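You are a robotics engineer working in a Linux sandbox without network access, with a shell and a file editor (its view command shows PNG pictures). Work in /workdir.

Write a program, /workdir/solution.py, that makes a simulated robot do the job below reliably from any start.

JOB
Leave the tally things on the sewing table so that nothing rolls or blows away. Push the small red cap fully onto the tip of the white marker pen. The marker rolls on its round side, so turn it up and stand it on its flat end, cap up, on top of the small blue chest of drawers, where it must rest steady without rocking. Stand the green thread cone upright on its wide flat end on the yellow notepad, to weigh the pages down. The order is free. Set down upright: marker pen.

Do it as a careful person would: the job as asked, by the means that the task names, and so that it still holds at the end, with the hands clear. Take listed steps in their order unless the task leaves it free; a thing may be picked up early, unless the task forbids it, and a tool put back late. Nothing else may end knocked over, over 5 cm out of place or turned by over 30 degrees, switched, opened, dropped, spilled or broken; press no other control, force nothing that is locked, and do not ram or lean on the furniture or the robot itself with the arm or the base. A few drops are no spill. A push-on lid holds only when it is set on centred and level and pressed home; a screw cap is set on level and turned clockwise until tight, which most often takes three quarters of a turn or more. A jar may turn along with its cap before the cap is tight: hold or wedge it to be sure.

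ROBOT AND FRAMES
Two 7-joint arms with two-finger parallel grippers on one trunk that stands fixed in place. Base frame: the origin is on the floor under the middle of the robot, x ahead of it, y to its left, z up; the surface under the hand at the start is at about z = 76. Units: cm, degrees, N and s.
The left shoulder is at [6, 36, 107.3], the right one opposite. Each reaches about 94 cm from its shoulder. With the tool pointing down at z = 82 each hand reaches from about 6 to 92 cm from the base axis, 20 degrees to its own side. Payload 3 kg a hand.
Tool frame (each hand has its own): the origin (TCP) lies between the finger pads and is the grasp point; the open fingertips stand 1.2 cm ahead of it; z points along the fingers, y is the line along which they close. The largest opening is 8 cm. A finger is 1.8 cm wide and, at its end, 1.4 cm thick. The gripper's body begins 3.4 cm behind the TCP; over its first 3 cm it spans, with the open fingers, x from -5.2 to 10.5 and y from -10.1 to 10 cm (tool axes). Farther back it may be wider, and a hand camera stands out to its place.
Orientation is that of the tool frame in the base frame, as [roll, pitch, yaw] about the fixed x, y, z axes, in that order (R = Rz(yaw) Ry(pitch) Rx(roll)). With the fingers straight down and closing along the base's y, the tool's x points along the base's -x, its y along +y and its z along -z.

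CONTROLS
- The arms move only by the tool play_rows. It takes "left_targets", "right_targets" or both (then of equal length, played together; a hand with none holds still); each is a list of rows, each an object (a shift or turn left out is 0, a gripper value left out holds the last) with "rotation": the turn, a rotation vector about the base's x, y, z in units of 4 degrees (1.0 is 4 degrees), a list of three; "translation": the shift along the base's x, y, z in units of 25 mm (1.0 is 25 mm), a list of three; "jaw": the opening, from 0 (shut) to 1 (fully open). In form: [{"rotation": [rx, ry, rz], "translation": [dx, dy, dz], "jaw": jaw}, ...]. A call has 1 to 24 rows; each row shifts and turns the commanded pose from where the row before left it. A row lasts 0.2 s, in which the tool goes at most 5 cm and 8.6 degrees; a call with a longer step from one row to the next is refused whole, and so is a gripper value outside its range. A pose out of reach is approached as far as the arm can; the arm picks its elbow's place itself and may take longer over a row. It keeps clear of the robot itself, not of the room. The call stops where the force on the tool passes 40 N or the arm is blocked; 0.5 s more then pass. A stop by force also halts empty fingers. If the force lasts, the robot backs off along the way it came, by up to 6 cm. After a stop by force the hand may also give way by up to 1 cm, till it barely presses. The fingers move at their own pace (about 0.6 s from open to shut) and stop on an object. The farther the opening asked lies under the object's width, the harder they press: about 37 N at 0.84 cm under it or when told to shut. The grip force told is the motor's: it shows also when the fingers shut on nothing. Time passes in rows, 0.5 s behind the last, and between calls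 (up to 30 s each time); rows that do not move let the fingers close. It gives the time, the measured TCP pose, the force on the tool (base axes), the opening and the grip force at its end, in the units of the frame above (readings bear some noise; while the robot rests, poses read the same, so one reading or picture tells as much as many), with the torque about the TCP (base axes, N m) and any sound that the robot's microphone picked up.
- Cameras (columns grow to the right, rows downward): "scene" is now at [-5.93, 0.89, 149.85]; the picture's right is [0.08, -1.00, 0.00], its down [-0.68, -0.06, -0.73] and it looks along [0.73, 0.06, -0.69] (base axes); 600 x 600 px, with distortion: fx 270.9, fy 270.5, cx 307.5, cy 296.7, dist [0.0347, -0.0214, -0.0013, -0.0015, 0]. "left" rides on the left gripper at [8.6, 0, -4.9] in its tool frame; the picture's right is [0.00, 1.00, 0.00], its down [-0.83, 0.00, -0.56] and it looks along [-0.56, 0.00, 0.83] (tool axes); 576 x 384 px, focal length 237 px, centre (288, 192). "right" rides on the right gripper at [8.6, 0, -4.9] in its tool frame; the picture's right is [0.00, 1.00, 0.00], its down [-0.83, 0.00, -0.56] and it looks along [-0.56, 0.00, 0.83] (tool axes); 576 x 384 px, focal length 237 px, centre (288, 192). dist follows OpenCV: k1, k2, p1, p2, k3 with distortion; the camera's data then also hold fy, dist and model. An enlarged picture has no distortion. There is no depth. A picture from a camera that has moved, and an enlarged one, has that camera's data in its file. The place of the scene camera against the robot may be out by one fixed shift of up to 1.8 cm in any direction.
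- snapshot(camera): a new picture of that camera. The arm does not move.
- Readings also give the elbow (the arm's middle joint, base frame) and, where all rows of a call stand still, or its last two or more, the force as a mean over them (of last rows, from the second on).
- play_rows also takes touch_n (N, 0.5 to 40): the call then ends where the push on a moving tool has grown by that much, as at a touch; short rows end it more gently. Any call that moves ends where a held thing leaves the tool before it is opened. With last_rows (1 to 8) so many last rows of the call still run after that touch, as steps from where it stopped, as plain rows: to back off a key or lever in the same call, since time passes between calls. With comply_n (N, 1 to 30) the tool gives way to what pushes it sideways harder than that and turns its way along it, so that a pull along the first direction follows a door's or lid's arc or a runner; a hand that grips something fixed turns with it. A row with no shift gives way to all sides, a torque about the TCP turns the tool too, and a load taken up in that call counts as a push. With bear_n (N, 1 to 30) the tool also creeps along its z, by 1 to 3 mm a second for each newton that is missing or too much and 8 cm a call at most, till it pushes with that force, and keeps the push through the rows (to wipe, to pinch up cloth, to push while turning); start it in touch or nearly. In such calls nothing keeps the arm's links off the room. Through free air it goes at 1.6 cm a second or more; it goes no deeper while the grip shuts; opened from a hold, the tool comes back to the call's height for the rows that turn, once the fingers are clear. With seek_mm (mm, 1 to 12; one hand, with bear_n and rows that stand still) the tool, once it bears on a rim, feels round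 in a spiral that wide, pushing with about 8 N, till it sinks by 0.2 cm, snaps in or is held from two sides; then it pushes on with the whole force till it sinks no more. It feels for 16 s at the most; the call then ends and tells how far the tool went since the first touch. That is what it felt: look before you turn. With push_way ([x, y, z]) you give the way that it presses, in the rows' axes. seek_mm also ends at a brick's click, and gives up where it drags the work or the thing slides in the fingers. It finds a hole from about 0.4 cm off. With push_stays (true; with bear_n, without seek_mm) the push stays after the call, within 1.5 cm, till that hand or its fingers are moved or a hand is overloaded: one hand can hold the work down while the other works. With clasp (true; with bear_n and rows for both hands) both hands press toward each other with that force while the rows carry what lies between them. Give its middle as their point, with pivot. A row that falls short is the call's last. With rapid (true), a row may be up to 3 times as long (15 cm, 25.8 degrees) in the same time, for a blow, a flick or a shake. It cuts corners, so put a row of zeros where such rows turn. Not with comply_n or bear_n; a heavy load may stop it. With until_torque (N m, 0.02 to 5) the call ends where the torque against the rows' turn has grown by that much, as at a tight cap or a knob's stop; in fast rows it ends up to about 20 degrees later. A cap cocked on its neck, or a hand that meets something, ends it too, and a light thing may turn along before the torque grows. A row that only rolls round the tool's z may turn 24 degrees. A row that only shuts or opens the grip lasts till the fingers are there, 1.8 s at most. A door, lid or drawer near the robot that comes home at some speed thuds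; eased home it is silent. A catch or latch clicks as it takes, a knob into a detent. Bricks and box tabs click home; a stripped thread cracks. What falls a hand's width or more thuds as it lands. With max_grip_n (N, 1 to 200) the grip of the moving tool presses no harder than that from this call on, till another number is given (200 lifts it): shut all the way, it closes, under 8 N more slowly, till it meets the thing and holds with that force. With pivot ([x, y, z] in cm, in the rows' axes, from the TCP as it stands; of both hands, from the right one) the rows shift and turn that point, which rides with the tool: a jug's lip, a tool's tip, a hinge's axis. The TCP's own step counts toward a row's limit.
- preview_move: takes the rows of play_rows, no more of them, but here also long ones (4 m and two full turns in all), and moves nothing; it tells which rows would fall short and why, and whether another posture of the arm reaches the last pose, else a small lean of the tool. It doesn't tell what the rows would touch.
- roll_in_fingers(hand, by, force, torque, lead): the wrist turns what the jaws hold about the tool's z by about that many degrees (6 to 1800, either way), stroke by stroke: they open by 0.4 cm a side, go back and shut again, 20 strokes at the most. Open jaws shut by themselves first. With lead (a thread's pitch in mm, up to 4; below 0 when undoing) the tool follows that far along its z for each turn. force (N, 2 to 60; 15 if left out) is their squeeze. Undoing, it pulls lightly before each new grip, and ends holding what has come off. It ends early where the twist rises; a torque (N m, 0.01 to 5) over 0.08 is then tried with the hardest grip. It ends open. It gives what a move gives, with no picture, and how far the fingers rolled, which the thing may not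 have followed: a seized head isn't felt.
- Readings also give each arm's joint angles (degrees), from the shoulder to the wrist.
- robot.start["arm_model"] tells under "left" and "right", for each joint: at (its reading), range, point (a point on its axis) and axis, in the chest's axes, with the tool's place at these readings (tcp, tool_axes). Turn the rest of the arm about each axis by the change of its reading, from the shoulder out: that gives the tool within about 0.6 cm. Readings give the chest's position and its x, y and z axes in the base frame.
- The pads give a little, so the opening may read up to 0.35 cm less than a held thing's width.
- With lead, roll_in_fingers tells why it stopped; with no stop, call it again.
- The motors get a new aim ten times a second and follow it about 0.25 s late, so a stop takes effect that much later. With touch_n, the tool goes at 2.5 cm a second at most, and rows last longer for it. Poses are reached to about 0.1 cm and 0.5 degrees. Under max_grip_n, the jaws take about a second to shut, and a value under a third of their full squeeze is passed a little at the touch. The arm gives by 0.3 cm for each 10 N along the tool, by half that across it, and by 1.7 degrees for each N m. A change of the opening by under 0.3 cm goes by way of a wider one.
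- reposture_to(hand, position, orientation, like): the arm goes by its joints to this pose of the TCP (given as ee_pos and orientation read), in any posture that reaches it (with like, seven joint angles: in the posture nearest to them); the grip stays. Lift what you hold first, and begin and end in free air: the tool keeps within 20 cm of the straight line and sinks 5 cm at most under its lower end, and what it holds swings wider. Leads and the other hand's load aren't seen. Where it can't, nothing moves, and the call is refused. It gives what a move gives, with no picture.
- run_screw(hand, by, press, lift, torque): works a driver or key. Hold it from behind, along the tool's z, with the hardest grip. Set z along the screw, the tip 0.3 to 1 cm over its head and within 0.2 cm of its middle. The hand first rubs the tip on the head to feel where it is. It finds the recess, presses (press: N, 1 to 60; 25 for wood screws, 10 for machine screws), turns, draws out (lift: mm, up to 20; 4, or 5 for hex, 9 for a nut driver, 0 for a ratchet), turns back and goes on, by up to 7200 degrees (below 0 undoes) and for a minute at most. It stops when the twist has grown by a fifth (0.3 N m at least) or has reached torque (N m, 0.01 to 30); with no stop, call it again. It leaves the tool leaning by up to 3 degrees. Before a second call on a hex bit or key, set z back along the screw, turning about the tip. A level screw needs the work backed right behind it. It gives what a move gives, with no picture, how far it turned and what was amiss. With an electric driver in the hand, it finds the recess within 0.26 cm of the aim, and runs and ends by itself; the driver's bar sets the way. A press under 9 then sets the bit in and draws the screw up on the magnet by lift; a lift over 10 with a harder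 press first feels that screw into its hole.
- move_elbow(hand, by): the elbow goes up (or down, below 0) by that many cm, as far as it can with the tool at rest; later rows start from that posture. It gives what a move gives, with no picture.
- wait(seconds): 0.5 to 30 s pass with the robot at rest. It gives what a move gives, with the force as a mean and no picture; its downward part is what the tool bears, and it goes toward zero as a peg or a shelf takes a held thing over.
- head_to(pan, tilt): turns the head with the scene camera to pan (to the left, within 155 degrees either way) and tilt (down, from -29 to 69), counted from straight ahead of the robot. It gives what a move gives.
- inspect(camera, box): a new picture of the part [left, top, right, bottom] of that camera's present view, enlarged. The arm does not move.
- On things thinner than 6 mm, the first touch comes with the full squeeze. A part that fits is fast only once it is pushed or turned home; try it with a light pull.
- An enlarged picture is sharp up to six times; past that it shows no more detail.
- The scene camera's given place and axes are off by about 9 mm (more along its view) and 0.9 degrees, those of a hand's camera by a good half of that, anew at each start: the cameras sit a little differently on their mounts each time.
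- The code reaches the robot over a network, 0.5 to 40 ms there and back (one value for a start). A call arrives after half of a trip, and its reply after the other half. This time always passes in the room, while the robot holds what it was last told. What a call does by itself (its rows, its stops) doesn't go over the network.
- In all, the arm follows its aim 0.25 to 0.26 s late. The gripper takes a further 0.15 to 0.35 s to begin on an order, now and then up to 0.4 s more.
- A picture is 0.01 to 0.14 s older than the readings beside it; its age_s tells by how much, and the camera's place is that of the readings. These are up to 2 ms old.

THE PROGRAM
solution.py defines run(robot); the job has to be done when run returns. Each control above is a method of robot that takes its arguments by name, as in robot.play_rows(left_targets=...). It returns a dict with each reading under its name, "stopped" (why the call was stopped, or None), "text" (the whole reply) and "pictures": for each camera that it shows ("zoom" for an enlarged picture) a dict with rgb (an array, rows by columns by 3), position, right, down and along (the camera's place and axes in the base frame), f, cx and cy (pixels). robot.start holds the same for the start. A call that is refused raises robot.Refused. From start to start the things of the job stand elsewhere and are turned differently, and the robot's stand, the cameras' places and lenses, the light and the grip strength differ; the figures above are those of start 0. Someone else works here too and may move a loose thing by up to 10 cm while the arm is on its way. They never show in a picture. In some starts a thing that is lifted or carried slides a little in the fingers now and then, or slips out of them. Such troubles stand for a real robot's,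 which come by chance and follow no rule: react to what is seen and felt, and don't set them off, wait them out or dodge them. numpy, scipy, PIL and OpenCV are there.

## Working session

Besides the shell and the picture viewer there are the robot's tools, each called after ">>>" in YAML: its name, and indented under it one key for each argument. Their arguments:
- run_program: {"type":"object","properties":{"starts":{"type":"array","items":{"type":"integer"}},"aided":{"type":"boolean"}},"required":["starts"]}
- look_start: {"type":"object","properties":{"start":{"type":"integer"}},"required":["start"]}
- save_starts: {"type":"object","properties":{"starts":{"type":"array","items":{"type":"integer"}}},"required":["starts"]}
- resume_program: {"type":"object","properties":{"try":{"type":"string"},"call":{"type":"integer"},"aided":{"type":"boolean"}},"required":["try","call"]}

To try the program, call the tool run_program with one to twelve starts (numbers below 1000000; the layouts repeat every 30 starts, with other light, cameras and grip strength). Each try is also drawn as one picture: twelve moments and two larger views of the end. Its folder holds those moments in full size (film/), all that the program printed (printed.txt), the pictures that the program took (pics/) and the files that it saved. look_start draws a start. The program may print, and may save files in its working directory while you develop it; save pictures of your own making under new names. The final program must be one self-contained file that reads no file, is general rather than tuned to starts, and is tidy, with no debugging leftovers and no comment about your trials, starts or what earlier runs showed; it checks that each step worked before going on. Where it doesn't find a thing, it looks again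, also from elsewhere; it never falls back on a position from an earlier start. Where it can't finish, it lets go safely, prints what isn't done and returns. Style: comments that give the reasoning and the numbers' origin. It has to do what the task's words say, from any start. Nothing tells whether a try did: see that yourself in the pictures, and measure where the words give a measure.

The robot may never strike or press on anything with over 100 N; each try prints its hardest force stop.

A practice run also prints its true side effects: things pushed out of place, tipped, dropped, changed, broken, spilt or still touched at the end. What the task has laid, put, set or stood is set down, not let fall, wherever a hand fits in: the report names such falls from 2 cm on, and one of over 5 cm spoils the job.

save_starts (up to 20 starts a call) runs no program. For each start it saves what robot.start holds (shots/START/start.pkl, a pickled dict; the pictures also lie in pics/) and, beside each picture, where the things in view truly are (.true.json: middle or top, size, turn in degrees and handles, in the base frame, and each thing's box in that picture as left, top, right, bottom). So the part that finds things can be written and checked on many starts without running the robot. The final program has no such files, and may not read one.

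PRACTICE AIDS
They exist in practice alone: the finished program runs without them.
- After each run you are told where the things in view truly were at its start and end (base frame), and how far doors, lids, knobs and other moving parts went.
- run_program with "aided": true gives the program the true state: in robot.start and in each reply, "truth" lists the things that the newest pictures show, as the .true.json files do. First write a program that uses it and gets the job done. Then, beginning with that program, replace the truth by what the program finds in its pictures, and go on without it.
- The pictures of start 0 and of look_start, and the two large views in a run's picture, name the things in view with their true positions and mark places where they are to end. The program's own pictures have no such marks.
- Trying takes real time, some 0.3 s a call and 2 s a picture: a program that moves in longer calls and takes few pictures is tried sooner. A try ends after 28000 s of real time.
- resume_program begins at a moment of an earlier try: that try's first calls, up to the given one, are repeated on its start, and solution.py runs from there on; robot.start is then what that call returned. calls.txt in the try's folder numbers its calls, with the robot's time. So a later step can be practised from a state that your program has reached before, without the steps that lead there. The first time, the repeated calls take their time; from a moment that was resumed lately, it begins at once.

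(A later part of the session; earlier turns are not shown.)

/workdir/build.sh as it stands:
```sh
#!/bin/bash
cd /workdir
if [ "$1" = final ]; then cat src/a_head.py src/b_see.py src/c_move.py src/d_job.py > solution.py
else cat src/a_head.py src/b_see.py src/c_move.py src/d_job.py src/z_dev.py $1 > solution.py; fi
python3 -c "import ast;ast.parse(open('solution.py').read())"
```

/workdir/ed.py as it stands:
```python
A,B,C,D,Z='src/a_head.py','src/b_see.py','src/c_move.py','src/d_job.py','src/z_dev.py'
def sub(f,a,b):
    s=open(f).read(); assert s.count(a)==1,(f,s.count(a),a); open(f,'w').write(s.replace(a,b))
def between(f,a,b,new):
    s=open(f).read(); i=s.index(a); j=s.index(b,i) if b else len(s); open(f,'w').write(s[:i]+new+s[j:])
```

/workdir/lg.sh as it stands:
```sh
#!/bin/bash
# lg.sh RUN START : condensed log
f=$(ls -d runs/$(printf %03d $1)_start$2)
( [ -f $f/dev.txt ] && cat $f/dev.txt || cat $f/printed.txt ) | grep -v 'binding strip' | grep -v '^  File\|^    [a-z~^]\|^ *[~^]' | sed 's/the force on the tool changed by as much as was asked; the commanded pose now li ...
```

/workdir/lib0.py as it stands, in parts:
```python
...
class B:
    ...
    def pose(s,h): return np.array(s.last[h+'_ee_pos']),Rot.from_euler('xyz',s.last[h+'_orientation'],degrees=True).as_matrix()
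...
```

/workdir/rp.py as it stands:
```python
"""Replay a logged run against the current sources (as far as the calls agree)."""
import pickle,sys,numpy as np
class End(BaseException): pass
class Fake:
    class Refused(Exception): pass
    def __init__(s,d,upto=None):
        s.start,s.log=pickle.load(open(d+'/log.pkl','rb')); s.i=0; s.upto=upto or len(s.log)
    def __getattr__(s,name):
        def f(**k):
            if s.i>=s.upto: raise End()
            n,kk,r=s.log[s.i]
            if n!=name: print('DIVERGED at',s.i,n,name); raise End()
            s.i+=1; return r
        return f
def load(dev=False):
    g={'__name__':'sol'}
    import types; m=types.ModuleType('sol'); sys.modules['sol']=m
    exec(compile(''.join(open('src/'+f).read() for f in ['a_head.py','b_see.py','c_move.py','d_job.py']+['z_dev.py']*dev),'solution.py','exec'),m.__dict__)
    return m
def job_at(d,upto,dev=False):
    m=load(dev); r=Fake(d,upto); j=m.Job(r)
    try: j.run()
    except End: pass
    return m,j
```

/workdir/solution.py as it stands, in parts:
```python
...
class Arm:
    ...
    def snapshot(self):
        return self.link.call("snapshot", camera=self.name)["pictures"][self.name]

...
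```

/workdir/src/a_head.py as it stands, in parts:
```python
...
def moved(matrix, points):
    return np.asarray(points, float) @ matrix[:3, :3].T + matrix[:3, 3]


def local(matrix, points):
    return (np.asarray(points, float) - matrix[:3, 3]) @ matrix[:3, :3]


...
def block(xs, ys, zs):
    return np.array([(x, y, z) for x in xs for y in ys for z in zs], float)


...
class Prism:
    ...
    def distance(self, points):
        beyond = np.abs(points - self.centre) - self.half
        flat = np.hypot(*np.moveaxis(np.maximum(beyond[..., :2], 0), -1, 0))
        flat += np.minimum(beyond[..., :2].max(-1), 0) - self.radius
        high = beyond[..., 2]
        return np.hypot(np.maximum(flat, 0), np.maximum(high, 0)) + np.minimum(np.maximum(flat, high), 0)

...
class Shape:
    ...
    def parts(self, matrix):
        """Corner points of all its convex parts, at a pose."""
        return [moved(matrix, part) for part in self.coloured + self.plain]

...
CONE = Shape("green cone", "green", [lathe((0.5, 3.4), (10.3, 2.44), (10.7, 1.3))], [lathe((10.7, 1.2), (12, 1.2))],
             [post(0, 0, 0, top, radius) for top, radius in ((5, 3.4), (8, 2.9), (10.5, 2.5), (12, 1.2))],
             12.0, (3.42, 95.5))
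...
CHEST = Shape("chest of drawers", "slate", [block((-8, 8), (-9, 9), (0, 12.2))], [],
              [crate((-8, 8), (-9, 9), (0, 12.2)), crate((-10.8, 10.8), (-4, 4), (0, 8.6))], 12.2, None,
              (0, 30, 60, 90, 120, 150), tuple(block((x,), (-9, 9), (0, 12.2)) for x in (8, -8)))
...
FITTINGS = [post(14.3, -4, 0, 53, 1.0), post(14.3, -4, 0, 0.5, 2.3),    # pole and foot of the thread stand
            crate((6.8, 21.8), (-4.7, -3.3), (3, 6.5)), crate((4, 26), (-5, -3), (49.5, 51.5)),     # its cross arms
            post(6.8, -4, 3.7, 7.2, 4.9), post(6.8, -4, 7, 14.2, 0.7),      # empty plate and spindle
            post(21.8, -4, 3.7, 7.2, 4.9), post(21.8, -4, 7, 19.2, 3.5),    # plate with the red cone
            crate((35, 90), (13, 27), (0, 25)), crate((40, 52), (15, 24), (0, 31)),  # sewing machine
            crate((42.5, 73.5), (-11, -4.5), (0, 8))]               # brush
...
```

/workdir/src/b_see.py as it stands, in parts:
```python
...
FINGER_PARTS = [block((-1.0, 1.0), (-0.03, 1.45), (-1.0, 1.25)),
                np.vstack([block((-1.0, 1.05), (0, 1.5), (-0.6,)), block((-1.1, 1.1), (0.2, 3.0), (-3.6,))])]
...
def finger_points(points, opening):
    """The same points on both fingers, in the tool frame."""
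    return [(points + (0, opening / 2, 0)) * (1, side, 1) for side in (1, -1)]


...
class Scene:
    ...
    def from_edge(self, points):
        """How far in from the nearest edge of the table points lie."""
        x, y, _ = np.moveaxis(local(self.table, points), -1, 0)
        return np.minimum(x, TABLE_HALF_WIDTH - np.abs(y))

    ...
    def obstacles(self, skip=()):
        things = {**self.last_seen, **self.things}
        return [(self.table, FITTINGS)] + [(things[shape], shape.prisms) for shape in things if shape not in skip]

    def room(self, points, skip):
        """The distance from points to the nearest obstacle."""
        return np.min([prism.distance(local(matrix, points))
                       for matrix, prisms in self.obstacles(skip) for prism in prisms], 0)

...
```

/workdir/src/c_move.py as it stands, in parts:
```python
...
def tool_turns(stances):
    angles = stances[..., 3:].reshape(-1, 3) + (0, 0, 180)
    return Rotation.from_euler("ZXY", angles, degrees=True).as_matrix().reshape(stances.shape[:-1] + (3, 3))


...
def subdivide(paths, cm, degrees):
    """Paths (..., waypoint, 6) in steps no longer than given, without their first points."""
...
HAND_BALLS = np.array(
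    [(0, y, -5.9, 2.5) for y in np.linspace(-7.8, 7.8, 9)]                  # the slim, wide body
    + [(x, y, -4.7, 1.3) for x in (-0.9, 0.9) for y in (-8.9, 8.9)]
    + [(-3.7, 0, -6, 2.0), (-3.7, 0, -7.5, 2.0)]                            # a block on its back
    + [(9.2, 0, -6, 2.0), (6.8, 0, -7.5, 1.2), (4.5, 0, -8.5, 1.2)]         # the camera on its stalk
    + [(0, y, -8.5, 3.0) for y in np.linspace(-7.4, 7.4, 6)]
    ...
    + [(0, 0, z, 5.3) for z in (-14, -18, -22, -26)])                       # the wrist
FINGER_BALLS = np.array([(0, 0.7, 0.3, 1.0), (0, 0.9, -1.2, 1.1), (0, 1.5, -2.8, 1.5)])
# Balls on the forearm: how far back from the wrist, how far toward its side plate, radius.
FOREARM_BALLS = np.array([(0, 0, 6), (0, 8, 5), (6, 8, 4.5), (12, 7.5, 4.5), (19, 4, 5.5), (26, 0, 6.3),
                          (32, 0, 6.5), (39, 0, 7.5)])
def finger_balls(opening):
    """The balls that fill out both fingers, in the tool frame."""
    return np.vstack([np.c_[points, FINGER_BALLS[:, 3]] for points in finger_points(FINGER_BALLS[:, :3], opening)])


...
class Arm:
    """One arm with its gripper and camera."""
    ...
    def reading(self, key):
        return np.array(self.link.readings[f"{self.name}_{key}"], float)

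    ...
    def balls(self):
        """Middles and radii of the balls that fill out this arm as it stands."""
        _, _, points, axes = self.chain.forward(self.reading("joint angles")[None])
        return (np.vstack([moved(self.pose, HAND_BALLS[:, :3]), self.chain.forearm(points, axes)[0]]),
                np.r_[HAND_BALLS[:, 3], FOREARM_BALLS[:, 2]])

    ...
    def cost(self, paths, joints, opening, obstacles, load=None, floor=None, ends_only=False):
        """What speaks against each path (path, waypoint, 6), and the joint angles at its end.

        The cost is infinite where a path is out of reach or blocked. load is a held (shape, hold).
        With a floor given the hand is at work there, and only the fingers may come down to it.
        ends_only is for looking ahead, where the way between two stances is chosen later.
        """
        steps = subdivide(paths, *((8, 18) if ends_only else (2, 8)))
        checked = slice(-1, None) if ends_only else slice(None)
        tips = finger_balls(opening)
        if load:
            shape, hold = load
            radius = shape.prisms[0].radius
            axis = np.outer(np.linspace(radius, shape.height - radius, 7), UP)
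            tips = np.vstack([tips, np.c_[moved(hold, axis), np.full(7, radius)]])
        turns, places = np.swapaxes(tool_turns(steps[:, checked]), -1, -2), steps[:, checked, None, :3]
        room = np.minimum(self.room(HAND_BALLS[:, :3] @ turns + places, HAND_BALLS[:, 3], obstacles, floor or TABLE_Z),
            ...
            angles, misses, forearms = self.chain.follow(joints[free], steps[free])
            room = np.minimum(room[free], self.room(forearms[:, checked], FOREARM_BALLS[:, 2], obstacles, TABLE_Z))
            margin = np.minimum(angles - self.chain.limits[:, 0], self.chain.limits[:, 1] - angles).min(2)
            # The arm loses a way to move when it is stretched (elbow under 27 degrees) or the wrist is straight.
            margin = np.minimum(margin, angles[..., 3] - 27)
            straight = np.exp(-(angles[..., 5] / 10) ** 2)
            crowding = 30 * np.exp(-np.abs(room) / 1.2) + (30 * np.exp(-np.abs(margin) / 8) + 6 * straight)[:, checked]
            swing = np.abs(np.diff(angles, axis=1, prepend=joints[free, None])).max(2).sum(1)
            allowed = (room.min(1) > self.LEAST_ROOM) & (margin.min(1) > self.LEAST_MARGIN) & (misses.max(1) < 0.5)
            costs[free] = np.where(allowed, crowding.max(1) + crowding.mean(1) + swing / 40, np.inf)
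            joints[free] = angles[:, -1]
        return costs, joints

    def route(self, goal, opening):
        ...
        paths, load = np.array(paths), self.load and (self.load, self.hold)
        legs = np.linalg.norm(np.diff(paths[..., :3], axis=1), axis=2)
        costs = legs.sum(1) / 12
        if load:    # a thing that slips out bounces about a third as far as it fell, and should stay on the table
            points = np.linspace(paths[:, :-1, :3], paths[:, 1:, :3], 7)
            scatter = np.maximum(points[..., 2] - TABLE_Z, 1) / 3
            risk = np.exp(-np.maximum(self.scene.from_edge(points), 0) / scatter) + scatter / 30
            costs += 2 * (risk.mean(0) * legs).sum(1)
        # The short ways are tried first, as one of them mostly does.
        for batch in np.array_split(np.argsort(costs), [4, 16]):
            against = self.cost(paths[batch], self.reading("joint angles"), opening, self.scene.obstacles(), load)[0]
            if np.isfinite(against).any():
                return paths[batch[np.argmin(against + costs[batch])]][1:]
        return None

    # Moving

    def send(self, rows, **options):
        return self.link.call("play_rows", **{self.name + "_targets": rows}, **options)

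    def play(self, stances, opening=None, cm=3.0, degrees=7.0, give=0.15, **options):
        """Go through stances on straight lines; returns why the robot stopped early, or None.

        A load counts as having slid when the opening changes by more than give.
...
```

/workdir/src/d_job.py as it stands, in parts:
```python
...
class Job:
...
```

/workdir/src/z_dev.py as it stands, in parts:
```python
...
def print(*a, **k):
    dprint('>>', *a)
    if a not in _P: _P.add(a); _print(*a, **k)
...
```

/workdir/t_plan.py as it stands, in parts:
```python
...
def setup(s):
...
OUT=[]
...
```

View /tmp/m.png

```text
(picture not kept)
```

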